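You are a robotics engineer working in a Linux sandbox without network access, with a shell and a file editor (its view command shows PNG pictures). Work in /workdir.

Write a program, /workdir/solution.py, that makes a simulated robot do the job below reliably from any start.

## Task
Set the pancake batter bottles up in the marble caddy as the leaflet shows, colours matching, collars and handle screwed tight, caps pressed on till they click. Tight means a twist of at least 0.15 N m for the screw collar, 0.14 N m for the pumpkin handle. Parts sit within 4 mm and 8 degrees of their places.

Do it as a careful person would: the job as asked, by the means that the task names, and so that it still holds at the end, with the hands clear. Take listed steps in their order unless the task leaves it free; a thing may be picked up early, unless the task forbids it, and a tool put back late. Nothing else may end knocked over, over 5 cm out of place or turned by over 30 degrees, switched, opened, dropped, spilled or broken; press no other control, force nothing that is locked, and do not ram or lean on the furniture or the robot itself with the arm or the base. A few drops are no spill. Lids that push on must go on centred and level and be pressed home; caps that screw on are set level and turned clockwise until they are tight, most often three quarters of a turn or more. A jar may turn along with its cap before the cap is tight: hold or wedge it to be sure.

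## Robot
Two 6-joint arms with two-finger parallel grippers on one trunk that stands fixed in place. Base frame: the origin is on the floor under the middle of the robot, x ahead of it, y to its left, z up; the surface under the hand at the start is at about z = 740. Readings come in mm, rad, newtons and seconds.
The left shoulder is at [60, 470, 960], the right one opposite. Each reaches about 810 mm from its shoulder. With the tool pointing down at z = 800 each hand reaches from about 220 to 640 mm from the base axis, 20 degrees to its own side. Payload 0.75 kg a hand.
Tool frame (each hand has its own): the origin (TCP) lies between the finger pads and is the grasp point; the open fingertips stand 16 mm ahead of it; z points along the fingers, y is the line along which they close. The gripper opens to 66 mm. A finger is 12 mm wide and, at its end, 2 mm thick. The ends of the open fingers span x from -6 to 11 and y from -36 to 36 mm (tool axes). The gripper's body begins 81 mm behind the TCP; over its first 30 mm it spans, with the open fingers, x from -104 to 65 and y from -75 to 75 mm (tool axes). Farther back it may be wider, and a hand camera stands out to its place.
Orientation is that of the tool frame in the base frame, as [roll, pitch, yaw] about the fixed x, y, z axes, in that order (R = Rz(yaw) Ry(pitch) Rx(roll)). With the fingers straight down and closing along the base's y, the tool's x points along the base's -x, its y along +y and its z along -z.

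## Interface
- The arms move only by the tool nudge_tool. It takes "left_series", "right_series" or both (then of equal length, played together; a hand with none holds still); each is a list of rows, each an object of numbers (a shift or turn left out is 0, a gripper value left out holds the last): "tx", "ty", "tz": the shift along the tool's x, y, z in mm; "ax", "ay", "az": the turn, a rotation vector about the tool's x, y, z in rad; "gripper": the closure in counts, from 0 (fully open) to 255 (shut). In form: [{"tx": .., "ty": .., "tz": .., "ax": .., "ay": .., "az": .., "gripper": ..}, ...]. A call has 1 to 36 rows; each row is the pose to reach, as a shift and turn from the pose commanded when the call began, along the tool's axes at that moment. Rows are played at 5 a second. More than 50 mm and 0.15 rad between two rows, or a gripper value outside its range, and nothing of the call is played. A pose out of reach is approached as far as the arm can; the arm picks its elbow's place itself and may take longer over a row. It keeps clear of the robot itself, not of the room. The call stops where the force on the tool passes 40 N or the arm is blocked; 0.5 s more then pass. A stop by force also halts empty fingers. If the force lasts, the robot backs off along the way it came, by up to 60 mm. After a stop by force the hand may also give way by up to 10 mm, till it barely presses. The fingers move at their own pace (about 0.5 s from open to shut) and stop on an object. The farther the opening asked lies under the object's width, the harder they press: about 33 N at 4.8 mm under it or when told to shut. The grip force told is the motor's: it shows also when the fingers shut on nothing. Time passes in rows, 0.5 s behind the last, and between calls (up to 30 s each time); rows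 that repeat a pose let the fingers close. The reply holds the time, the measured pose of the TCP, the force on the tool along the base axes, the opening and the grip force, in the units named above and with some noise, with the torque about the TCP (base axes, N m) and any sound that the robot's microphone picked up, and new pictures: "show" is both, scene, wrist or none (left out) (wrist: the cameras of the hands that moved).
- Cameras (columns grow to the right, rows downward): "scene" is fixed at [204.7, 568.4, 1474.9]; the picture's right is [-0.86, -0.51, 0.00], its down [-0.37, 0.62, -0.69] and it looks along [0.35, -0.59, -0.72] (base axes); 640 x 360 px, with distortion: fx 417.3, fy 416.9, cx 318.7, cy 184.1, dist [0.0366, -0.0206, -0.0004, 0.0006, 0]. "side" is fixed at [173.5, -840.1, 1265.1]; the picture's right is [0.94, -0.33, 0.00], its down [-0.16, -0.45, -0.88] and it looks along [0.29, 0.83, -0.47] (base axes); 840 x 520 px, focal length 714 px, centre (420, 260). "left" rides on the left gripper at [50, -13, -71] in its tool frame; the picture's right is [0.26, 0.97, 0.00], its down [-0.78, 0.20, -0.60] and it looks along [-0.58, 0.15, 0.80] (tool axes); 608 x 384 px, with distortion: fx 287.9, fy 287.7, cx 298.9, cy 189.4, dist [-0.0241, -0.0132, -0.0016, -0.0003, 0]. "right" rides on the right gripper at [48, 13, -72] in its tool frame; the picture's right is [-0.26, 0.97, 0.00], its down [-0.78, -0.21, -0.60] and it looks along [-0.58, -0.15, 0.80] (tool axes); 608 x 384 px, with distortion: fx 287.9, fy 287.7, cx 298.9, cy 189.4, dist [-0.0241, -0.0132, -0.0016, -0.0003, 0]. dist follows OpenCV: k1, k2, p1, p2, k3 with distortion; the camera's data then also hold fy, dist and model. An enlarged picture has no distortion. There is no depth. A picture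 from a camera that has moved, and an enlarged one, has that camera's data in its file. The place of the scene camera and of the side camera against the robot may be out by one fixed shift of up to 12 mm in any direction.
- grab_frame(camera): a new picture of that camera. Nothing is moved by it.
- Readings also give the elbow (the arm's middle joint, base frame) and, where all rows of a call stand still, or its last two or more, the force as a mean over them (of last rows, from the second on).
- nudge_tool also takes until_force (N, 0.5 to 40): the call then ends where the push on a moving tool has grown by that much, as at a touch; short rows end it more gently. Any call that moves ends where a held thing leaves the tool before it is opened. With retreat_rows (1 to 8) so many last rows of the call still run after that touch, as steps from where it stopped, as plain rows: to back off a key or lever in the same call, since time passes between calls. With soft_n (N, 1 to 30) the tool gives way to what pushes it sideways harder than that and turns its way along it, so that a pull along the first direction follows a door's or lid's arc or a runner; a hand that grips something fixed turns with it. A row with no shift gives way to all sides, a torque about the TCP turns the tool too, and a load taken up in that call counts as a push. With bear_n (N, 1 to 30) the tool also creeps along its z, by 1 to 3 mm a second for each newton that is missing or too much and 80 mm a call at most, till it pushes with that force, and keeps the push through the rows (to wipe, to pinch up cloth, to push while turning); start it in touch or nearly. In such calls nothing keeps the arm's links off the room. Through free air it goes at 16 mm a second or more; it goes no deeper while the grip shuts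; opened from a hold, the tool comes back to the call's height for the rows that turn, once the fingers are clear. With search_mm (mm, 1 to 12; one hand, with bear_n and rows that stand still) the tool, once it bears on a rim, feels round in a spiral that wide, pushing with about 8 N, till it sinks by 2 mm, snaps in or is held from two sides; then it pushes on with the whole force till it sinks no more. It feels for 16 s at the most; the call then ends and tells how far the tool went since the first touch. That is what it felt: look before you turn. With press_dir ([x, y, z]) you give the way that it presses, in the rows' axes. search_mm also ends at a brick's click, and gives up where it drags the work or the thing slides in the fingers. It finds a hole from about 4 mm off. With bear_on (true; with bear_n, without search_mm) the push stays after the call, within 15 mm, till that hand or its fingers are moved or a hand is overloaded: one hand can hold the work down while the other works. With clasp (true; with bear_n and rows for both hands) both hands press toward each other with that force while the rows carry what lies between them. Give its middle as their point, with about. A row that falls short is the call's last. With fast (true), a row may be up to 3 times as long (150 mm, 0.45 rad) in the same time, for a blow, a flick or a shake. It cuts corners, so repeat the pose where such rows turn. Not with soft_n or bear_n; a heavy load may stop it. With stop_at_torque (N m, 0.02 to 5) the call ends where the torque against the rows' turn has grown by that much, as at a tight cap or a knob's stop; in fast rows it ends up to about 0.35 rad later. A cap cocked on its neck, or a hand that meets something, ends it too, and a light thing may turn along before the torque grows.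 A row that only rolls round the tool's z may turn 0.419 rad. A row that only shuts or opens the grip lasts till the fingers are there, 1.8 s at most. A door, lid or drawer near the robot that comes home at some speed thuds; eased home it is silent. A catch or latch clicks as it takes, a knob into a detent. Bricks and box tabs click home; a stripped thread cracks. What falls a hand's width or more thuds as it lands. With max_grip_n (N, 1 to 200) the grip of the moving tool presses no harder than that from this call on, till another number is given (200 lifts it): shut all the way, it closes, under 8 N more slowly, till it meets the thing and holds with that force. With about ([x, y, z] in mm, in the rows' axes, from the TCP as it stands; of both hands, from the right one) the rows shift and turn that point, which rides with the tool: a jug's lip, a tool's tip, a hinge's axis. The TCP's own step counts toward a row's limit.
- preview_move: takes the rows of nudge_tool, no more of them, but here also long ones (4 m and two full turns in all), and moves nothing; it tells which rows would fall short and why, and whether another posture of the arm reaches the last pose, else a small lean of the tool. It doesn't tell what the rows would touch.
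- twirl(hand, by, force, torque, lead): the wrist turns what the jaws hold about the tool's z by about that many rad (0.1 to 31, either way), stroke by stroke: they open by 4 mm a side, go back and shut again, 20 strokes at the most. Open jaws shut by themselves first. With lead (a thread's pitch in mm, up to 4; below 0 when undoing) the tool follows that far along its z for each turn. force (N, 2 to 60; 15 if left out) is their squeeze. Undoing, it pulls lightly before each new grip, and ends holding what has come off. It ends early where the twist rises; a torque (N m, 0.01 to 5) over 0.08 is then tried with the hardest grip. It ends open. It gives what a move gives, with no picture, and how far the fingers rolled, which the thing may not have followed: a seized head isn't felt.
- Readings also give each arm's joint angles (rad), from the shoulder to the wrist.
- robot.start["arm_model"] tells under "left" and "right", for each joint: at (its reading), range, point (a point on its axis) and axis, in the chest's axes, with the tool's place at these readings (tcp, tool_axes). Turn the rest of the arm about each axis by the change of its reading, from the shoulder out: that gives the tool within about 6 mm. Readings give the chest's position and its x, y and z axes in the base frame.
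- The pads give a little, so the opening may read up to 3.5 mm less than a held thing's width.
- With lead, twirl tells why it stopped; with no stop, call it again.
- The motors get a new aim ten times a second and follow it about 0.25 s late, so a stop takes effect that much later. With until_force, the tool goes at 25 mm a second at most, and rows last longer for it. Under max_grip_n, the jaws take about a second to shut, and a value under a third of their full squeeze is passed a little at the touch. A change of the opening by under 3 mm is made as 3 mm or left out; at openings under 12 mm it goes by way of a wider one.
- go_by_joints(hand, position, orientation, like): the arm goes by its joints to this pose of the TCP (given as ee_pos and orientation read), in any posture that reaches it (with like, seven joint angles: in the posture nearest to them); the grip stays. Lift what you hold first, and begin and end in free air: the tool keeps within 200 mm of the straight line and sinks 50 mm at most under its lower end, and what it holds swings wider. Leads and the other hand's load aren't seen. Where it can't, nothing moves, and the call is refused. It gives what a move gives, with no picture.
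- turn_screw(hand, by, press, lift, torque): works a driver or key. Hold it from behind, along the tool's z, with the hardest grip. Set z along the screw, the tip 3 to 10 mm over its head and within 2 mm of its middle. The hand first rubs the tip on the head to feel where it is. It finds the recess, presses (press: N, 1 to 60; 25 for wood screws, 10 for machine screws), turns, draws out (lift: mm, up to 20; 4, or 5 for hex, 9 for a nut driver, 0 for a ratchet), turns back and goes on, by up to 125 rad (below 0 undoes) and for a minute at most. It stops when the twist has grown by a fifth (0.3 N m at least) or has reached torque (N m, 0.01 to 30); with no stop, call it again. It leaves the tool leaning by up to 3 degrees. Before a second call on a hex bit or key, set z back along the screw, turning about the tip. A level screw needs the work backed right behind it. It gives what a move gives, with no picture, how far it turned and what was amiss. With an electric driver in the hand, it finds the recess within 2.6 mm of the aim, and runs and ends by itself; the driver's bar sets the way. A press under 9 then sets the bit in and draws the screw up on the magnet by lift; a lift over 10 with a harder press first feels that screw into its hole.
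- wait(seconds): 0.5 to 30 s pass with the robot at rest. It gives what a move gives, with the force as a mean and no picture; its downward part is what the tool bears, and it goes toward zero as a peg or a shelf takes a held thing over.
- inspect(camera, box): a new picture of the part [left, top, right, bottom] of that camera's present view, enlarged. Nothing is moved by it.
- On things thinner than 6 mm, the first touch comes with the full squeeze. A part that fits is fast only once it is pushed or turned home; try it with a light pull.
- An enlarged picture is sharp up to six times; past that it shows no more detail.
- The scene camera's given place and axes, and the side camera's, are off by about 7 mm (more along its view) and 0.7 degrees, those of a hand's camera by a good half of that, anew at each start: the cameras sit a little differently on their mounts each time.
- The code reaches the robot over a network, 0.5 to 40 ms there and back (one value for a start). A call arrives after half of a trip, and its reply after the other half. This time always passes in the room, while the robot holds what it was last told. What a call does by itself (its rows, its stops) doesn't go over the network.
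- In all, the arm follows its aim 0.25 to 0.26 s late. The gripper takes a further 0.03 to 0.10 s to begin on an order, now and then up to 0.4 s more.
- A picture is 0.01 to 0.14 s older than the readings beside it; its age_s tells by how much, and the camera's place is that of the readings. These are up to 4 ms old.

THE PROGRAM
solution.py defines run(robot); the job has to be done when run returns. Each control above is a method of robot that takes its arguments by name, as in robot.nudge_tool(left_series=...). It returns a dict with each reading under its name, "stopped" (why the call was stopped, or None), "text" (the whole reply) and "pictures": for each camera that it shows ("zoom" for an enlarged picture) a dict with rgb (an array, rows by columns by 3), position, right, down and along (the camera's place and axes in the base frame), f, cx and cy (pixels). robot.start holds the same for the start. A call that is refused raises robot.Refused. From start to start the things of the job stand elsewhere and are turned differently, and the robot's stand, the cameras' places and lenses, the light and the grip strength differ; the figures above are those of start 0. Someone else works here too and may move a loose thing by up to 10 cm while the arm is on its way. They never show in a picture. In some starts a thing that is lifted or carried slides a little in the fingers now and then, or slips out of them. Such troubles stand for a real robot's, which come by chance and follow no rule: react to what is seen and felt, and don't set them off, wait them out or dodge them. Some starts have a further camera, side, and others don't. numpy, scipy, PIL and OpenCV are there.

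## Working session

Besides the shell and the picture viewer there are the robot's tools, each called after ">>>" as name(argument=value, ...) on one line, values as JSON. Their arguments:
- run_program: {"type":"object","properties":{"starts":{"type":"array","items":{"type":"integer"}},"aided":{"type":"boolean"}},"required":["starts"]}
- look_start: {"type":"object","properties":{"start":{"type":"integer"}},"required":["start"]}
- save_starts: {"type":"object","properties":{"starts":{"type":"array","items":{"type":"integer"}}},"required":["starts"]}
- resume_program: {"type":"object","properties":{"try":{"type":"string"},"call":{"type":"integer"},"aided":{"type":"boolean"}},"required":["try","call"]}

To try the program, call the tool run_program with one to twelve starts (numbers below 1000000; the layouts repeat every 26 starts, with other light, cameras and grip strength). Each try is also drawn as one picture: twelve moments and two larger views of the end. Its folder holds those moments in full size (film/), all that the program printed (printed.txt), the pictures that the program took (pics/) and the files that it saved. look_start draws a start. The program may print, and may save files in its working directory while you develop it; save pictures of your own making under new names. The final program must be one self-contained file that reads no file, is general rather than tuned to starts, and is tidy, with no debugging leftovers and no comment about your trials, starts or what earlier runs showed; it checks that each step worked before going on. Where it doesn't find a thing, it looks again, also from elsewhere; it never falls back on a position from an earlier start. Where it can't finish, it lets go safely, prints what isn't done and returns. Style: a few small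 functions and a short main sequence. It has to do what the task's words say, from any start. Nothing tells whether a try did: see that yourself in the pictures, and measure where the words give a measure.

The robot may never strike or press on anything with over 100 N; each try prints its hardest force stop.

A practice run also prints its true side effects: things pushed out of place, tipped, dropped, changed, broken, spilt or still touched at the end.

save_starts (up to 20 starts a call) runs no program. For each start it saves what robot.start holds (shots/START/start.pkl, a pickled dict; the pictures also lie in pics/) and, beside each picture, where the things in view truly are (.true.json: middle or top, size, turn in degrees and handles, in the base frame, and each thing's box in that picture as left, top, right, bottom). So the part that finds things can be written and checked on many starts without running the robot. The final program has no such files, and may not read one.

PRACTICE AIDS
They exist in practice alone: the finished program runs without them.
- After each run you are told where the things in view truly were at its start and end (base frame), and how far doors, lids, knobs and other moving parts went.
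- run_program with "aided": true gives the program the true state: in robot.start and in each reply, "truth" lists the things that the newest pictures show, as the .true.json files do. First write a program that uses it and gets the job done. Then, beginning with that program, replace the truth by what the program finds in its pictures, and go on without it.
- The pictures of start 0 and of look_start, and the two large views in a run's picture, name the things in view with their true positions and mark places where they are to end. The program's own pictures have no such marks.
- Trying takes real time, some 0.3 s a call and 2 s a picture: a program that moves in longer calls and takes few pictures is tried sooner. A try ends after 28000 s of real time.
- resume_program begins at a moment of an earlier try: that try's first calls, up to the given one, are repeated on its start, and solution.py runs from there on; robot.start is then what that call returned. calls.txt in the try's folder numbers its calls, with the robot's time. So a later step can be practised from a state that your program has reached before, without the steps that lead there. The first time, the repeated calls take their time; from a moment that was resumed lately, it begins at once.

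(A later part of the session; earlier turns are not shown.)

```bash
cd /workdir; cat src/10_geom.py src/20_arm.py src/25_shapes.py
```

```text
"""Sets up the pancake batter set: bottles, nozzles, collars, caps, then the handle.

Lengths are in mm and angles in rad, in the base frame. Poses are 4 x 4 matrices.
"""
import functools
import itertools
import re
from collections import namedtuple

import cv2
import numpy as np
from scipy.ndimage import gaussian_filter, maximum_filter
from scipy.spatial import ConvexHull, cKDTree
from scipy.spatial.transform import Rotation

TABLE = 740.0
UP = np.array([0.0, 0.0, 1.0])
DEG = np.pi / 180


class Failed(Exception):
    """A step did not work."""


# ---------------------------------------------------------------- poses

def dot(a, b):
    return sum(a[..., i] * b[..., i] for i in range(a.shape[-1]))


def unit(v):
    return v / np.sqrt(dot(v, v))[..., None]


def shift(x=0.0, y=0.0, z=0.0):
    pose = np.eye(4)
    pose[:3, 3] = x, y, z
    return pose


def turn(axis, angle):
    """Turn about the x, y or z axis (0, 1, 2); an array of angles gives an array of poses."""
    pose = np.tile(np.eye(4), np.shape(angle) + (1, 1))
    i, j = (axis + 1) % 3, (axis + 2) % 3
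    pose[..., i, i] = pose[..., j, j] = np.cos(angle)
    pose[..., j, i], pose[..., i, j] = np.sin(angle), -np.sin(angle)
    return pose


def as_pose(step):
    """The pose made of a shift and a rotation vector."""
    pose = shift(*step[:3])
    pose[:3, :3] = Rotation.from_rotvec(step[3:]).as_matrix()
    return pose


def as_step(pose):
    return np.r_[pose[:3, 3], Rotation.from_matrix(pose[:3, :3]).as_rotvec()]


def carry(pose, points):
    return points @ np.swapaxes(pose[..., :3, :3], -1, -2) + pose[..., None, :3, 3]


def between(a, b, share):
    return a @ as_pose(as_step(np.linalg.inv(a) @ b) * share)


def pointing(heading, tilt):
    """Fingers down, leaning by tilt toward heading, closing level, the camera underneath."""
    return turn(2, heading) @ turn(1, np.pi - tilt)


def about(point, pose):
    """The motion of a pose, taken about this point."""
    return shift(*point) @ pose @ shift(*-point)


def lean(pose):
    return np.arccos(np.clip(pose[2, 2], -1, 1))


def spin(pose):
    return np.arctan2(pose[1, 0] - pose[0, 1], pose[0, 0] + pose[1, 1])


# ---------------------------------------------------------------- arms

UPPER_ARM, FOREARM, HAND_LENGTH = np.array([60.0, 0.0, 300.0]), 300.0, 199.7
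JOINT_LOW = np.array([-2.9, -1.6, 0.42, -2.8, 0.2, -2.8])
JOINT_HIGH = np.array([2.9, 1.19, 2.85, 2.8, 2.05, 2.8])
STIFFNESS = np.array([43.0, 265.0, 227.0, 10.4, 37.0, 10.4])
LEAD = np.array([0.9, 0.7, 0.8, 0.9, 0.9, 0.9])
WRIST = [3, 4, 5]
ROW_KEYS = ("tx", "ty", "tz", "ax", "ay", "az")
OPEN = 66.0


def links(shoulder, q):
    """Poses of the elbow, the wrist and the tool at the joint angles q."""
    q = np.moveaxis(q, -1, 0)
    elbow = shift(*shoulder) @ turn(2, q[0]) @ turn(1, q[1]) @ shift(*UPPER_ARM)
    wrist = elbow @ turn(1, q[2]) @ shift(z=FOREARM)
    return elbow, wrist, wrist @ turn(2, q[3]) @ turn(1, q[4]) @ turn(2, q[5]) @ shift(z=HAND_LENGTH)


def joints_for(shoulder, tool):
    """Joint angles (elbow up, wrist bent down) of tool poses; NaN where out of reach."""
    reach = tool[..., :3, 3] - HAND_LENGTH * tool[..., :3, 2] - shoulder
    span, upper = np.linalg.norm(reach, axis=-1), np.linalg.norm(UPPER_ARM)
    waist, slope = np.arctan2(reach[..., 1], reach[..., 0]), np.arccos(reach[..., 2] / span)
    with np.errstate(invalid="ignore"):
        lift = slope - np.arccos((upper ** 2 + span ** 2 - FOREARM ** 2) / (2 * upper * span))
        fore = slope + np.arccos((FOREARM ** 2 + span ** 2 - upper ** 2) / (2 * FOREARM * span))
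    lift = lift - np.arctan2(UPPER_ARM[0], UPPER_ARM[2])
    m = turn(1, -fore) @ turn(2, -waist) @ tool
    return np.stack([waist, lift, fore - lift, np.arctan2(m[..., 1, 2], m[..., 0, 2]),
                     np.arccos(np.clip(m[..., 2, 2], -1, 1)), np.arctan2(m[..., 2, 1], -m[..., 2, 0])], -1)


class Arm:
    """One arm. q holds the joint angles as read, aim the commanded ones, zero the encoders' errors."""

    def __init__(self, robot, name):
        self.robot, self.name, self.side = robot, name, 1 if name == "left" else -1
        self.shoulder = np.add(robot.start["chest position"], robot.start["arm_model"][name]["point"][1])
        self.zero, self.mount, self.stand = np.zeros(6), np.eye(4), np.eye(4)
        self.held, self.grasp, self.clicked = None, None, False
        self.read(robot.start)
        self.aim = self.q - self.sag(self.q)
        self.eye = np.linalg.inv(self.forward(self.q)) @ camera_pose(robot.start["pictures"][name])

    def forward(self, q):
        return self.stand @ links(self.shoulder, q)[2]

    def solve(self, tool):
        """The readings at which the tool truly has this pose."""
        return joints_for(self.shoulder, np.linalg.inv(self.stand) @ tool) - self.zero

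    @property
    def tool(self):
        return self.forward(self.q + self.zero)

    @property
    def tip(self):
        """The foot of what is held, else the TCP, in the tool's axes."""
        return self.grasp[:3, 3] if self.held else np.zeros(3)

    def read(self, reply):
        get = lambda key: np.array(reply[f"{self.name}_{key}"], float)
        told = shift(*get("ee_pos"))
        told[:3, :3] = Rotation.from_euler("xyz", get("orientation")).as_matrix()
        coarse = np.delete(get("joint angles"), 2) * [-self.side, 1, 1, -self.side, 1, -self.side]
        step = np.r_[as_step(np.linalg.inv(self.forward(coarse)) @ self.stand @ told), np.zeros(6)]
        weight = 1 / np.repeat([0.1, 0.001, 0.003], [3, 3, 6])
        self.q = coarse + np.linalg.lstsq(np.r_[self.jacobian(coarse), np.eye(6)] * weight[:, None], step * weight)[0]
        self.force, self.torque = get("force"), get("ft_torque")
        self.width, self.squeeze = float(get("grip_width")), float(get("finger_force"))

    def jacobian(self, q):
        """The tool's motion, in its own axes, for a turn of each joint."""
        moved = np.linalg.inv(self.forward(q)) @ self.forward(q + 1e-5 * np.eye(6))
        return np.array([as_step(m) for m in moved]).T / 1e-5

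    def sag(self, q):
        """How far the joints hang off their aim under the arm's weight."""
        elbow, wrist, tool = (np.hypot(*(link[:2, 3] - self.shoulder[:2])) for link in links(self.shoulder, q))
        return np.array([0, 2.6e-5 * (elbow + wrist) + 1.0e-5 * tool, 0.007, 0, 0.004, 0])

    def slack(self, q):
        """How far the joints trail their aim by friction."""
        return np.array([0.004, 0.55 * self.sag(q)[1], 0.008, 0.003, 0.003, 0.005])

    def aims(self, path):
        """The aims that lead the joints along the path in spite of sag and friction."""
        at, lead, aims = self.q, np.zeros(6), []
        for q in path:
            moves = np.abs(q - at) > 0.001
            at, lead = np.where(moves, q, at), np.where(moves, np.sign(q - at), lead)
            aims.append(q - self.sag(q) + LEAD * lead * self.slack(q))
        return aims

    def rows(self, aims, width=None):
        back = np.linalg.inv(self.forward(self.aim))
        grip = {} if width is None else {"gripper": round(255 * (1 - width / OPEN))}
        return [dict(zip(ROW_KEYS, as_step(back @ self.forward(aim)).tolist()), **grip) for aim in aims]

    def rest_aim(self, travel):
        """After a free move, the readings tell where the aim must lie."""
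        centre, slack = self.q - self.sag(self.q), self.slack(self.q)
        lead = np.clip(self.aim - centre, -1.3 * slack, 1.3 * slack)
        self.aim = centre + np.where(np.abs(travel) > 0.01, (lead + np.sign(travel) * slack) / 2, lead)

    def play(self, aims, width=None, **options):
        """Plays the aims as rows, and tells whether a twist stopped them."""
        for i in range(0, len(aims), 36):
            reply = self.robot.nudge_tool(**{self.name + "_series": self.rows(aims[i:i + 36], width)}, **options)
            self.read(reply)
            self.clicked |= bool(re.search("heard.*(snap|click)", reply["text"]))
            self.aim = self.q - self.sag(self.q) if reply["stopped"] else aims[i:i + 36][-1]
            if reply["stopped"]:
                if "stop_at_torque" in options and re.search("torque|twist|N m", reply["stopped"]):
                    return True
                raise Failed(f"the {self.name} arm was stopped: {reply['stopped']}")
        return False

    def sweep(self, start, goal, mm=40, rad=0.12):
        """Joint angles on the straight way from start to goal, a row apart."""
        fine = self.forward(np.linspace(start, goal, 9))
        steps = np.array([as_step(s) for s in np.linalg.inv(fine[:-1]) @ fine[1:]])
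        count = 8 * max(np.linalg.norm(steps[:, :3], axis=1).max() / mm, np.linalg.norm(steps[:, 3:], axis=1).max() / rad,
                        np.abs(goal - start).max() / 1.6)
        return list(np.linspace(start, goal, int(count) + 2)[1:])

    def line(self, start, goal, mm=20):
        """Joint angles that take the tool along a straight line, a row apart."""
        step = as_step(np.linalg.inv(start) @ goal)
        count = int(max(np.linalg.norm(step[:3]) / mm, np.linalg.norm(step[3:]) / 0.1)) + 1
        path = [self.solve(between(start, goal, (i + 1) / count)) for i in range(count)]
        if np.isnan(path).any():
            raise Failed(f"out of the {self.name} arm's reach")
        return path

    def miss(self, goal):
        """The way from the tip to where it is with the tool at the goal."""
        return (goal - self.tool)[:3] @ np.r_[self.tip, 1]

    def slopes(self):
        """How the tip shifts and turns with each joint."""
        jacobian = self.jacobian(self.q + self.zero)
        return self.tool[:3, :3] @ (jacobian[:3] + np.cross(jacobian[3:].T, self.tip).T), jacobian[3:]

    def shifted(self, move, joints):
        """The turn of these joints alone that shifts the tip by move (x, y and perhaps z) and turns the tool least."""
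        step, (shifts, turns) = np.zeros(6), self.slopes()
        step[joints] = np.linalg.lstsq(np.r_[shifts[:len(move)], 5 * turns][:, joints], np.r_[move, 0, 0, 0])[0]
        return step

    def follow(self, path, width=None):
        """Moves through free air, with the fingers first set to the width if one is given."""
        before = path[-2] if len(path) > 1 else self.q
        self.play([self.aim] * (width is not None) + self.aims(path + path[-1:]), width)
        self.rest_aim(path[-1] - before)

    def move(self, goal, width=None, mm=20):
        self.follow(self.line(self.tool, goal, mm), width)

    def settle(self, goal, across=0.5, height=2.0):
        """Brings the tip to where it is with the tool at the goal; the wrist, which sticks least, does the last of it."""
        for tries_left in range(10, 0, -1):
            miss, twist = self.miss(goal), np.linalg.norm(as_step(np.linalg.inv(self.tool) @ goal)[3:])
            if tries_left > 3 and (np.hypot(*miss[:2]) > 3 or abs(miss[2]) > height or twist > 1.3 * DEG):
                self.move(goal, mm=10)
                if np.linalg.norm(self.force) > 20:
                    raise Failed(f"the {self.name} hand has met something")
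            elif np.hypot(*miss[:2]) > across:
                self.follow([self.q + self.shifted(miss[:2], WRIST)])
            else:
                return

    def strain(self, q, force):
        """How far the aim has to lie beyond q for the tool to push down with this force."""
        torque = -force * (self.forward(q)[:3, :3] @ self.jacobian(q)[:3])[2] / 1000
        return torque / STIFFNESS

    def relax(self):
        """Takes the strain off the arm."""
        self.play(list(np.linspace(self.aim, self.q - self.sag(self.q), 3)[1:]))

    def grip(self, width, force=200):
        self.play([self.aim], width, max_grip_n=force)


# ---------------------------------------------------------------- shapes

TONES = {"purple": (0.3, -1.0, 0.7), "green": (-0.4, 1.0, -0.6), "orange": (0.8, -0.3, -0.5), "dark": (-0.3, -0.3, -0.3)}
COLOURS = ("purple", "green", "orange")
POCKETS = {"purple": (58.0, 0.0), "green": (-29.0, -50.2), "orange": (-29.0, 50.2)}
DOTS = {"purple": (58.5, 36.8), "green": (-64.6, -35.1), "orange": (-64.6, 35.1)}

# grip: the height on its axis at which a part is gripped; width: its width there; opening: that of the fingers round it;
# past: how far the fingertips reach past its axis; under: how far below the TCP the fingers take it;
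# skew: how far the line of closing is turned toward its axis.
# Heights of its foot in the caddy: home in the end, loose when just set on, lip where it can catch, over all beneath it.
# rests: the leans, in degrees, at which it can come to rest on the table.
Part = namedtuple("Part", "grip width opening past home loose lip over rests under skew", defaults=[2.0, 0.0])
PARTS = {"bottle": Part(98.0, 27.0, 47.0, 9.0, 8.0, 8.0, 35.0, 36.0, (0, 90)),
         "nozzle": Part(34.5, 8.0, 28.0, 5.0, 110.0, 110.0, 118.0, 118.0, (0, 104), 4.0),
         "collar": Part(15.0, 38.0, 52.0, 7.0, 96.0, 103.0, 112.0, 148.0, (0, 90, 180)),
         "cap": Part(13.0, 16.0, 36.0, 6.5, 136.3, 137.3, 148.0, 148.0, (0, 90, 180)),
         "handle": Part(152.5, 41.0, 54.0, 8.0, 36.0, 40.5, 50.0, 50.0, (85, 95)),
         "caddy": Part(*np.zeros(8), (0,)), "block": Part(*np.zeros(8), (0,))}
SPARE_GRIPS = {"nozzle": [dict(grip=11.0, width=22.0, opening=36.0, under=2.0)],
               "collar": [dict(grip=10.0, past=4.0)], "cap": [dict(grip=10.5, past=3.5)],
               "handle": [*(dict(grip=grip, width=16.0, opening=30.0, past=3 + grip / 40) for grip in range(115, 30, -15)),
                          *(dict(width=39.5, opening=52.0, past=6.0, skew=skew * DEG) for skew in (-35, 35))]}


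class Piece:
    """A convex piece of a thing; a flat one is a mark on it. tone names its colour, if it has a telling one."""

    def __init__(self, points, tone=None):
        self.points, self.tone = np.array(points, float), tone
        self.middle = self.points.mean(0)
        self.radius = np.linalg.norm(self.points - self.middle, axis=1).max()
        self.flat = np.ptp(self.points[:, 2]) < 0.01
        self.planes = None if self.flat else np.unique(ConvexHull(self.points).equations.round(4), axis=0)

    def hides(self, eye, points, margin):
        """Which of the points lie behind this piece, grown by the margin; all in its own axes."""
        start = self.planes @ np.r_[eye, 1] - margin
        slope = self.planes[:, :3] @ (points - eye).T + 1e-9
        reach = -start[:, None] / slope
        return np.where(slope < 0, reach, 0).max(0) < np.where(slope > 0, reach, 1).min(0).clip(None, 1)


def turned(*profile, at=(0.0, 0.0), sides=40):
    """Points of a turned piece from its (radius, height) pairs."""
    angle = np.arange(sides) * 2 * np.pi / sides
    return np.concatenate([np.c_[at[0] + r * np.cos(angle), at[1] + r * np.sin(angle), np.full(sides, z)] for r, z in profile])


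def square(half, corner, z, at=(0.0, 0.0)):
    points = turned((corner, z), sides=20) @ turn(2, np.pi / 20)[:3, :3]
    points[:, :2] += np.sign(points[:, :2]) * (half - corner) + at
    return points


def pieces_of(kind, colour):
    if kind == "bottle":
        return [Piece(np.r_[square(21, 5, 0), square(22, 6, 2), square(22, 6, 74), turned((14, 86))], colour),
                Piece(turned((13.5, 86), (13.5, 102))), Piece(turned((8.2, 102), (8.2, 108), (6.2, 110)))]
    if kind == "nozzle":
        return [Piece(turned((10.5, 2), (10.5, 11), (6, 26))), Piece(turned((13, 0), (13, 2))),
                Piece(turned((4, 26), (4, 37), (3, 38)))]
    if kind == "collar":
        return [Piece(turned((19, 0), (19, 18), (18, 20)), colour), Piece(turned((11.2, 20))), Piece(turned((14.5, 0)))]
    if kind == "cap":
        return [Piece(turned((8, 0), (8, 17), (6, 21)), colour), Piece(turned((4.7, 0)), "dark")]
    if kind == "handle":
        bulge = [(20.7 * np.cos(a), 152.5 + 17.7 * np.sin(a)) for a in np.linspace(-1.25, 1.25, 9)]
        return [Piece(turned(*bulge), "orange"), Piece(turned(*((8, z) for z in range(0, 137, 34))), "dark")]
    if kind == "block":
        return [Piece(np.r_[square(32, 5, 0), square(32, 5, 40)], "orange"), Piece(turned((8.5, 40)), "dark")]
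    return [Piece(turned((99.6, 0), (99.6, 35), sides=90)), Piece(turned((3.9, 35), (3.9, 48.5), (2.7, 50))),
            *(Piece(square(22.5, 0.1, 33.8, at), "dark") for at in POCKETS.values()),
            *(Piece(turned((6, 35.5), at=at), colour) for colour, at in DOTS.items())]


class Thing:
    """A thing of the set. Its z is its own axis, from the middle of its foot. seat is its pose in the caddy, once there."""

    def __init__(self, kind, colour=None, pose=None):
        self.kind, self.colour, self.pose, self.seat = kind, colour, pose, None
        self.part, self.pieces = PARTS[kind], pieces_of(kind, colour)
        self.score, self.missed_at, self.failed_grasps = 0.0, np.zeros(3), []

    @property
    def points(self):
        return np.concatenate([piece.points for piece in self.pieces])

    @property
    def pivot(self):
        return self.pose[:3, 3] + self.part.grip * self.pose[:3, 2]

    def step(self, step):
        """Shifts the thing, and turns it about the point where it is gripped."""
        self.pose = about(self.pivot, as_pose(step)) @ self.pose

    def come_to_rest(self):
        """Lets the thing sink onto the table, at the nearest lean at which it rests."""
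        tipping = min((rest * DEG - lean(self.pose) for rest in self.part.rests), key=abs)
        pose = about(self.pose[:3, 3], as_pose(np.r_[0, 0, 0, tipping * unit(np.cross(UP, self.pose[:3, 2]) + 1e-9)])) @ self.pose
        self.pose = shift(z=TABLE - carry(pose, self.points)[:, 2].min()) @ pose

    def __str__(self):
        return f"{self.colour or ''} {self.kind}".strip()


def joined(first, *rest):
    """One thing made of several that stand on each other."""
    whole = Thing(first.kind, first.colour, first.pose)
    whole.pieces += [Piece(carry(np.linalg.inv(first.pose) @ t.pose, p.points), p.tone) for t in rest for p in t.pieces]
    return whole


def solids_of(things):
    return [(piece, thing.pose) for thing in things for piece in thing.pieces if not piece.flat]


def columns(things):
    """Things as upright columns (x, y, radius, top) that hold them."""
    found = []
    for thing in things:
        for piece, pose in solids_of([thing]):
            low, high, points = piece.points.min(0), piece.points.max(0), carry(pose, piece.points)
            counts = (5, 5, 1) if thing.kind == "block" else (1, 1, 1 + int((high - low)[2] * np.sin(lean(pose)) / 15))
            middles = carry(pose, low + (high - low) * (np.array(list(np.ndindex(counts))) + 0.5) / counts)
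            radius = np.linalg.norm(points[:, None, :2] - middles[:, :2], axis=2).min(1).max()
            found += [(*middle[:2], radius, points[:, 2].max()) for middle in middles]
    return np.reshape(found, (-1, 4))


def clearance(points, blocks):
    """The least gap between each set of points and the columns."""
    gap = np.full(points.shape[:-2], 100.0)
    low, high = points.min(-2), points.max(-2)
    for x, y, radius, top in blocks:
        near = (np.maximum(low[..., :2] - (x, y), (x, y) - high[..., :2]).max(-1) < radius + 40) & (low[..., 2] < top + 40)
        if near.any():
            some = points[near]
            own = np.maximum(np.hypot(some[..., 0] - x, some[..., 1] - y) - radius, some[..., 2] - top)
            gap[near] = np.minimum(gap[near], own.min(-1))
    return gap


FINGER = Piece([(-3, 0, 16), (9, 0, 16), (-3, 2, 16), (9, 2, 16), (31, 0, -50), (31, 22, -50), (-25, 0, -50), (-25, 22, -50)])


def fingers(tool, width):
    return [(FINGER, tool @ np.diag([1, side, 1, 1]) @ shift(y=width / 2)) for side in (1, -1)]
```

```bash
cd /workdir; cat src/30_view.py src/40_calib.py src/50_fit.py src/55_find.py
```

```text
# ---------------------------------------------------------------- pictures

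def camera_pose(picture):
    pose = shift(*picture["position"])
    pose[:3, :3] = Rotation.from_matrix(np.c_[picture["right"], picture["down"], picture["along"]]).as_matrix()
    return pose


@functools.lru_cache(40)
def blurred(view, width):
    return cv2.GaussianBlur(view.rgb.astype(np.float32), (0, 0), width)


class View:
    """A picture from a hand's camera, freed of distortion."""

    def __init__(self, arm, picture, arms):
        self.arm, self.hands = arm, {a: (a.q, a.width) for a in (arm, *arms)}
        self.on_tool = np.linalg.inv(arm.forward(arm.q)) @ arm.stand @ camera_pose(picture)
        self.focal = np.array([picture["f"], picture.get("fy", picture["f"])])
        self.centre = np.array([picture["cx"], picture["cy"]])
        self.rgb, self.drift = picture["rgb"], np.zeros(3)
        self.size = np.array(self.rgb.shape[1::-1])
        if "dist" in picture:
            lens = np.r_[np.c_[np.diag(self.focal), self.centre], [[0, 0, 1]]]
            self.rgb = cv2.undistort(self.rgb, lens, np.array(picture["dist"], float))
        self.place()

    def place(self):
        """Works out where the camera and the fingers were, by the arms' calibration."""
        tools = {arm: arm.forward(q + arm.zero) for arm, (q, _) in self.hands.items()}
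        self.fingers = [f for arm, (_, width) in self.hands.items() for f in fingers(tools[arm], width)]
        self.pose = shift(*self.drift) @ tools[self.arm] @ self.arm.mount @ self.on_tool
        self.inverse, self.eye = np.linalg.inv(self.pose), self.pose[:3, 3]
        return self.pose

    def project(self, points):
        seen = carry(self.inverse, points)
        return seen[..., :2] / np.maximum(seen[..., 2:], 1.0) * self.focal + self.centre

    def rays(self, pixels):
        """Directions of pixels in the camera's axes."""
        return unit(np.c_[(pixels - self.centre) / self.focal, np.ones(len(pixels))])

    def scale(self, point):
        """Pixels to a millimetre at this point."""
        return self.focal[0] / np.linalg.norm(point - self.eye)

    def blurred(self, width):
        return blurred(self, np.exp(round(3 * np.log(width)) / 3))

    def clear(self, things=()):
        """A mask of what the hand's own fingers and these things leave free."""
        mask = np.ones(self.rgb.shape[:2], np.uint8)
        for margin, solids in ((9, self.fingers[:2]), (3, solids_of(things))):
            for piece, pose in solids:
                cv2.fillConvexPoly(mask, cv2.convexHull(self.project(carry(pose, piece.points)).astype(np.int32)), 0)
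            mask = cv2.erode(mask, np.ones((2 * margin + 1,) * 2))
        return mask

    def shows(self, points, solids=()):
        """Which points are in the picture, and behind no finger and none of the solids."""
        seen = (np.abs(self.project(points) - self.size / 2) < self.size / 2 - 5).all(-1)
        ways = unit(points - self.eye)
        for margin, group in ((1.5, self.fingers), (-0.15, solids)):
            for piece, pose in group:
                middle = pose[:3, :3] @ piece.middle + pose[:3, 3] - self.eye
                near = seen & (middle @ middle - (ways @ middle) ** 2 < (piece.radius + 3) ** 2)
                if near.any():
                    own = carry(np.linalg.inv(pose), np.r_[[self.eye], points[near]])
                    seen[near] = ~piece.hides(own[0], own[1:], margin)
        return seen


# ---------------------------------------------------------------- calibration

def features(view):
    grey = cv2.cvtColor(view.rgb, cv2.COLOR_RGB2GRAY)
    keys, words = cv2.SIFT_create(1200, contrastThreshold=0.02).detectAndCompute(grey, view.clear())
    if len(keys) < 20:
        return None
    return view.rays(np.array([key.pt for key in keys]) - 0.25), np.sqrt(words / words.sum(1, keepdims=True))


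def matches(first, second):
    """The rays in which two views see the same spots."""
    likeness = first[1] @ second[1].T
    best, gap = likeness.argmax(1), 1 - np.partition(likeness, -2, axis=1)[:, -2:]
    sure = (gap[:, 1] < 0.6 * gap[:, 0]) & (likeness.argmax(0)[best] == np.arange(len(best)))
    return np.stack([first[0][sure], second[0][best[sure]]], 1)


class Sightings:
    """Spots that two views have in common, as pairs of rays."""

    def __init__(self, views):
        found = [(i, spots) for i, spots in enumerate(map(features, views)) if spots]
        pairs = [((i, j), matches(a, b)) for (i, a), (j, b) in itertools.combinations(found, 2)]
        pairs = [(pair, rays) for pair, rays in pairs if len(rays) >= 12]
        if len(pairs) < len(views):
            raise Failed("the pictures have too little in common")
        self.views, self.rays = views, np.concatenate([rays for _, rays in pairs])
        self.index = np.concatenate([np.tile(pair, (len(rays), 1)) for pair, rays in pairs])

    def lines(self):
        poses = np.array([view.place() for view in self.views])[self.index]
        return poses[..., :3, 3], np.einsum("nvij,nvj->nvi", poses[..., :3, :3], self.rays)

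    def misses(self):
        """By how many pixels the two rays of each spot miss each other."""
        places, ways = self.lines()
        normals = np.cross(unit(places[:, :1] - places[:, 1:]), ways)
        return np.einsum("ni,ni->n", normals[:, 0], ways[:, 1]) / np.linalg.norm(normals, axis=(1, 2)) * self.views[0].focal[0]

    def points(self):
        """Where the rays meet, for the spots that were seen from well apart and have neighbours."""
        places, ways = self.lines()
        normal = np.cross(ways[:, 0], ways[:, 1])
        far = np.einsum("ni,ni->n", np.cross(places[:, 1] - places[:, 0], ways[:, 1]), normal) / (normal ** 2).sum(1)
        good = (np.abs(self.misses()) < 0.5) & (np.linalg.norm(normal, axis=1) > 0.25) & (far > 120)
        points = (places[:, 0] + far[:, None] * ways[:, 0])[good]
        points = points[np.unique(points // 6, axis=0, return_index=True)[1]]
        return points[cKDTree(points).query_ball_point(points, 20, return_length=True) >= 5]


def calibrate(arms, sightings):
    """Finds the encoders' and the camera mounts' errors that make the views agree."""
    spread = np.tile(np.repeat([0.02, 0.05, 3.0, 0.008], 3), 2)

    def misses(x):
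        for arm, errors in zip(arms, (x * spread).reshape(2, 12)):
            arm.zero, arm.mount = errors[:6], as_pose(errors[6:])
        return sightings.misses()

    x = np.zeros(24)
    for scale in np.geomspace(20, 0.3, 24):
        miss = misses(x)
        slope = np.array([misses(x + 1e-3 * e) - miss for e in np.eye(24)]) / 1e-3
        weight = 0.1 / (scale ** 2 + miss ** 2)
        x = x - np.linalg.solve(slope * weight @ slope.T + np.eye(24), slope @ (weight * miss) + x)
    if np.median(np.abs(misses(x))) > 1:
        raise Failed("the cameras can't be brought to agree")


# ---------------------------------------------------------------- fitting shapes to pictures

LEAST_SCORE = 0.25


def outline(thing, view, others=(), spacing=1.5):
    """The thing's edges as the view would show them: points, their outward normals in the picture, and tones."""
    found, solids = [], solids_of([thing, *others])
    for piece in thing.pieces:
        corners = carry(thing.pose, piece.points)
        pixels = view.project(corners)
        ring = cv2.convexHull(pixels.astype(np.float32), returnPoints=False)[:, 0]
        corners, sides = corners[np.r_[ring, ring[0]]], np.diff(pixels[np.r_[ring, ring[0]]], axis=0)
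        way = np.r_[0, np.cumsum(np.linalg.norm(sides, axis=1) + 1e-6)]
        stops = np.arange(0.1, way[-1], max(spacing * view.scale(corners[0]), way[-1] / 100, 2))
        points = np.stack([np.interp(stops, way, c) for c in corners.T], 1)
        normals = unit(sides[np.searchsorted(way, stops) - 1] + 1e-9) @ [[0, -1], [1, 0]]
        on_top = piece.flat and piece.middle[2] > 1
        found.append(np.c_[points, normals, np.tile((*TONES.get(piece.tone, (0, 0, 0)), on_top), (len(stops), 1))])
    found = np.concatenate(found)
    lifted = found[:, :3] + 2 * found[:, 8:] * thing.pose[:3, 2]
    return np.split(found[view.shows(lifted, solids), :8], [3, 5], axis=1)


def contrast(picture, pixels, normals, tones):
    """How clearly an edge with these normals, and this tone inside it, runs through the pixels."""
    def rise(way):
        inner, outer = (np.add(pixels, side * way, dtype=np.float32) for side in (-0.7, 0.7))
        return cv2.remap(picture, inner, None, cv2.INTER_LINEAR) - cv2.remap(picture, outer, None, cv2.INTER_LINEAR)

    across, along, tones = rise(normals), rise(normals @ [[0, 1], [-1, 0]]), tones.astype(np.float32)
    return np.where(tones.any(-1), dot(across, tones) - 0.5 * np.abs(dot(along, tones)),
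                    (np.sqrt(dot(across, across)) - np.sqrt(dot(along, along))) / 1.7)


def slopes(thing, view, points):
    """How the points' pixels move with each of the six steps of the thing's pose."""
    axes = np.eye(3)[:, None]
    moves = np.concatenate([axes + 0 * points, np.cross(axes, points - thing.pivot)])
    return np.moveaxis(view.project(points + 1e-3 * moves) - view.project(points), 0, -1) / 1e-3


def agreement(thing, views, others=(), steps=np.zeros((1, 6)), blur=0.5):
    """How much of the thing's outline the views bear out, for each small step of its pose."""
    total, count = np.zeros(len(steps)), 15
    for view in views:
        points, normals, tones = outline(thing, view, others, 3.0)
        if len(points) > 3:
            width = max(blur * view.scale(points[0]), 0.8)
            pixels = view.project(points) + (slopes(thing, view, points) @ steps.T).transpose(2, 0, 1)
            total += np.tanh(contrast(view.blurred(width), pixels, normals, tones) * width / 6).sum(1)
            count += len(points)
    return total / count


def search(thing, views, doubt, others=()):
    """Tries many poses within the doubt, ever more finely, and keeps the one that agrees best."""
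    draws = np.random.default_rng(0).normal(size=(4, 1000, 6))
    draws[:, 0] = 0
    for draw, share in zip(draws, (1.0, 0.6, 0.3, 0.15)):
        steps = draw * share * doubt
        scores = agreement(thing, views, others, steps, max(0.3 * share * max(doubt[:3]), 0.4))
        thing.step(steps[np.argmax(scores - 0.005 * (draw ** 2).sum(1))])


def edges_near(view, pixels, normals, tones, near):
    """How far along its normal each pixel lies from an edge, and how clear that edge is."""
    scan, width = np.linspace(-2.5, 2.5, 21) * near, max(near / 3, 0.8)
    edge = contrast(view.blurred(width), pixels + scan[:, None, None] * normals, normals, tones) * width
    peak = (edge[1:-1] > edge[:-2]) & (edge[1:-1] >= edge[2:])
    clear = peak * np.tanh(edge[1:-1].clip(0) / 10) * np.exp(-0.5 * (scan[1:-1, None] / near) ** 2)
    best, each = clear.argmax(0), np.arange(len(pixels))
    low, top, high = (edge[best + i, each] for i in range(3))
    fine = np.clip((high - low) / np.maximum(4 * top - 2 * low - 2 * high, 1e-6), -1, 1)
    return scan[best + 1] + (scan[1] - scan[0]) * fine, clear[best, each]


def refine(thing, views, doubt, others=()):
    """Moves the thing's outline onto the edges nearby."""
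    moved, prior = np.zeros(6), np.maximum(doubt, 1e-5) ** -2.0
    for reach in (1.2, 0.8, 0.5, 0.35, 0.3):
        normal, pull = np.diag(prior), -moved * prior
        for view in views:
            points, normals, tones = outline(thing, view, others)
            if len(points) > 3:
                scale = view.scale(points[0])
                miss, clear = edges_near(view, view.project(points), normals, tones, max(reach * scale, 0.8))
                rows = np.einsum("ni,nij->nj", normals, slopes(thing, view, points))
                weight = clear / (1 + (0.4 * scale) ** 2)
                normal, pull = normal + rows.T * weight @ rows, pull + rows.T @ (weight * miss)
        step = np.linalg.solve(normal, pull)
        moved += step
        thing.step(step)


def fit(thing, views, doubt, others=()):
    """Fits the thing's pose to the views; doubt holds how far it may be off in each of the six steps."""
    search(thing, views, np.array(doubt), others)
    refine(thing, views, np.array(doubt), others)
    return agreement(thing, views, others)[0]


def swing(thing, views, axis, others):
    """Turns a held thing about the line of closing, as it may have swung in the fingers, to agree best with the views."""
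    draws = np.random.default_rng(0).normal(size=(60, 6)) * (2, 2, 2, 0.01, 0.01, 0.01)
    tried, pose, pivot = [], thing.pose, thing.pivot
    for angle in np.arange(-40, 41, 1.5) * DEG:
        thing.pose = about(pivot, as_pose(np.r_[0, 0, 0, angle * axis])) @ pose
        tried.append((agreement(thing, views, others, draws, 1.0).max() - 0.1 * abs(angle), thing.pose))
    thing.pose = max(tried, key=lambda pair: pair[0])[1]


def register(view, landmark, others):
    """Shifts the view's camera so that it shows the landmark where it is known to be, if it shows enough of it."""
    known = landmark.pose
    if len(outline(landmark, view, others, 3.0)[0]) < 30:
        return
    if fit(landmark, [view], (2, 2, 1.5, 0, 0, 0), others) < LEAST_SCORE:
        raise Failed(f"the {landmark} is not where it was")
    view.drift = (known - landmark.pose)[:3, 3]
    view.place()


# ---------------------------------------------------------------- finding things

HUES = {"purple": (0.5, 0.86), "green": (-0.45, -0.89), "orange": (0.6, -0.8)}
CELL, SURE_SCORE = 4.0, 0.38
GRID = np.stack(np.meshgrid(np.arange(180, 900, CELL), np.arange(-680, 680, CELL), indexing="ij"), -1)
LAYERS = np.array([10.0, 22.0, 35.0, 55.0, 75.0, 95.0])


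def marks(view, known):
    """For each pixel: whether it has each of the colours, whether there are edges about it, whether it shows the room."""
    picture, clear = np.log(view.blurred(1.0) + 8), view.clear(known)
    chroma = picture[..., ::2] - picture[..., 1:2]
    chroma -= np.median(chroma[clear > 0], axis=0)
    least = np.maximum(0.9 * np.linalg.norm(chroma, axis=2), 0.3)
    span = cv2.morphologyEx(picture.mean(2), cv2.MORPH_GRADIENT, np.ones((5, 5)))
    busy = cv2.GaussianBlur(np.minimum(span / 0.25, 1), (0, 0), 2)
    return [(mark * clear).astype(np.float32) for mark in (*(chroma @ hue > least for hue in HUES.values()), busy, 1)]


def votes(views, known):
    """For each colour and for edges: the share of the views that show it at each place of each layer over the table."""
    total = np.zeros((5, len(LAYERS), *GRID.shape[:2]))
    for view in views:
        found = marks(view, known)
        for i, height in enumerate(LAYERS):
            points = np.dstack([GRID, np.full(GRID.shape[:2], TABLE + height)])
            pixels = view.project(points).astype(np.float32)
            weight = 200 / np.linalg.norm(points - view.eye, axis=2)
            total[:, i] += [weight * cv2.remap(mark, pixels, None, cv2.INTER_LINEAR) for mark in found]
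    return dict(zip((*HUES, "busy"), total[:4] / (total[4] + 0.3)))


def likely_spots(thing, shares, blocks):
    """The free places that look most like the thing in colour and size."""
    if thing.kind == "caddy":
        far = np.hypot(*np.mgrid[-32:33, -32:33]) * CELL
        ring = np.exp(-((far - 99) / 5) ** 2) - 0.85 * np.exp(-((far - 116) / 5) ** 2)
        score = cv2.filter2D(shares["busy"][2], -1, ring)
    elif thing.kind == "nozzle":
        share = shares["busy"][:2].mean(0)
        score = gaussian_filter(share, 3) - gaussian_filter(share, 8)
    else:
        size = np.ptp(thing.pieces[0].points[:, 0]) / CELL
        share = shares[thing.pieces[0].tone][:1 if thing.kind in ("collar", "cap") else 2].mean(0)
        score = gaussian_filter(share ** 2, size / 4) - gaussian_filter(share ** 2, size / 1.5)
    peaks = (score == maximum_filter(score, 7)) & (score > 0)
    spots = GRID[peaks][np.argsort(-score[peaks])]
    free = clearance(np.c_[spots, np.full(len(spots), TABLE)][:, None], blocks) > 0
    return spots[free][:12]


def resting_poses(thing, spot, tilts, step):
    """The ways in which the thing may rest on the table at these leans, with its main piece over the spot."""
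    for tilt in tilts:
        tipped = turn(1, tilt * DEG) @ shift(z=-thing.pieces[0].middle[2])
        period = 360 if tilt % 180 or thing.kind == "caddy" else 90 if thing.kind in ("bottle", "block") else 1
        for heading in range(0, period, step):
            yield shift(*spot, TABLE - carry(tipped, thing.points)[:, 2].min()) @ turn(2, heading * DEG) @ tipped


def resting_doubt(thing, across, up):
    """How far the pose of a resting thing may be off."""
    round_ = np.sin(lean(thing.pose)) < 0.3 and thing.kind not in ("bottle", "caddy", "block")
    tilt = 0.01 * across if thing.kind == "handle" else 0
    return across, across, up, tilt, tilt, 0 if round_ else across * min(1 / np.ptp(thing.points) * 3, 0.04)


def best_views(views, point, count):
    """The views that show the point largest."""
    return sorted((v for v in views if v.shows(point[None])[0]), key=lambda v: -v.scale(point))[:count]


def try_spot(thing, spot, views, others, count):
    """The likeliest ways in which the thing rests at the spot, each with how well the views bear it out."""
    draws, near, tried = np.random.default_rng(0).normal(size=(200, 6)), best_views(views, np.r_[spot, TABLE + 20], 6), []
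    for thing.pose in resting_poses(thing, spot, thing.part.rests, 10 if thing.kind in ("caddy", "handle") else 20):
        steps = draws * resting_doubt(thing, 4, 2)
        steps[:, :2] += draws[:, 3:4] * thing.pose[:2, 2] * 15 * (thing.kind == "bottle")
        scores = agreement(thing, near, (), steps, 2.0)
        thing.step(steps[scores.argmax()])
        tried.append((scores.max() + 0.1 * (lean(thing.pose) < 0.3), thing.pose))
    for _, thing.pose in sorted(tried, key=lambda pair: -pair[0])[:count]:
        score = fit(thing, best_views(views, thing.pivot + 20 * UP, 12), resting_doubt(thing, 3, 2), others)
        score -= 0.1 * (np.linalg.norm(thing.pose[:3, 3] - thing.missed_at) < 15)
        yield score * (clearance(carry(thing.pose, thing.pieces[0].middle[None]), columns(others)) > 0), thing.pose


def candidates(thing, views, shares, others, count):
    """The thing's likeliest poses on the table, each with how well the views bear it out, the best first."""
    found = [(0.0, shift())]
    for spot in likely_spots(thing, shares, columns(others)):
        found.append(max(try_spot(thing, spot, views, others, count), key=lambda pair: pair[0] + 0.04 * pair[1][2, 2]))
        if found[-1][0] > {"nozzle": 0.45, "collar": 0.85}.get(thing.kind, 0.7):
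            break
    return sorted(found, key=lambda pair: -pair[0] - 0.04 * pair[1][2, 2])


def clutter(shares, points, things):
    """Columns for all else on the table: what is coloured, and what has a pattern, like the leaflet."""
    coloured = np.cumprod(sum(shares[colour] for colour in HUES) > 0.6, axis=0).sum(0)
    points = np.r_[points, np.c_[GRID[coloured > 0], TABLE + 10 + LAYERS[coloured[coloured > 0] - 1]]]
    inside = ((points[:, :2] > GRID[10, 0]) & (points[:, :2] < GRID[-1, -1])).all(1) & (points[:, 2] > TABLE + 15)
    points = points[inside & (clearance(points[:, None], columns(things) + (0, 0, 10, 10)) > 0)]
    points = points[np.argsort(-points[:, 2])]
    points = points[np.unique(points[:, :2] // 12, axis=0, return_index=True)[1]]
    return np.c_[points[:, :2], np.full(len(points), 12), points[:, 2] + 5]
```

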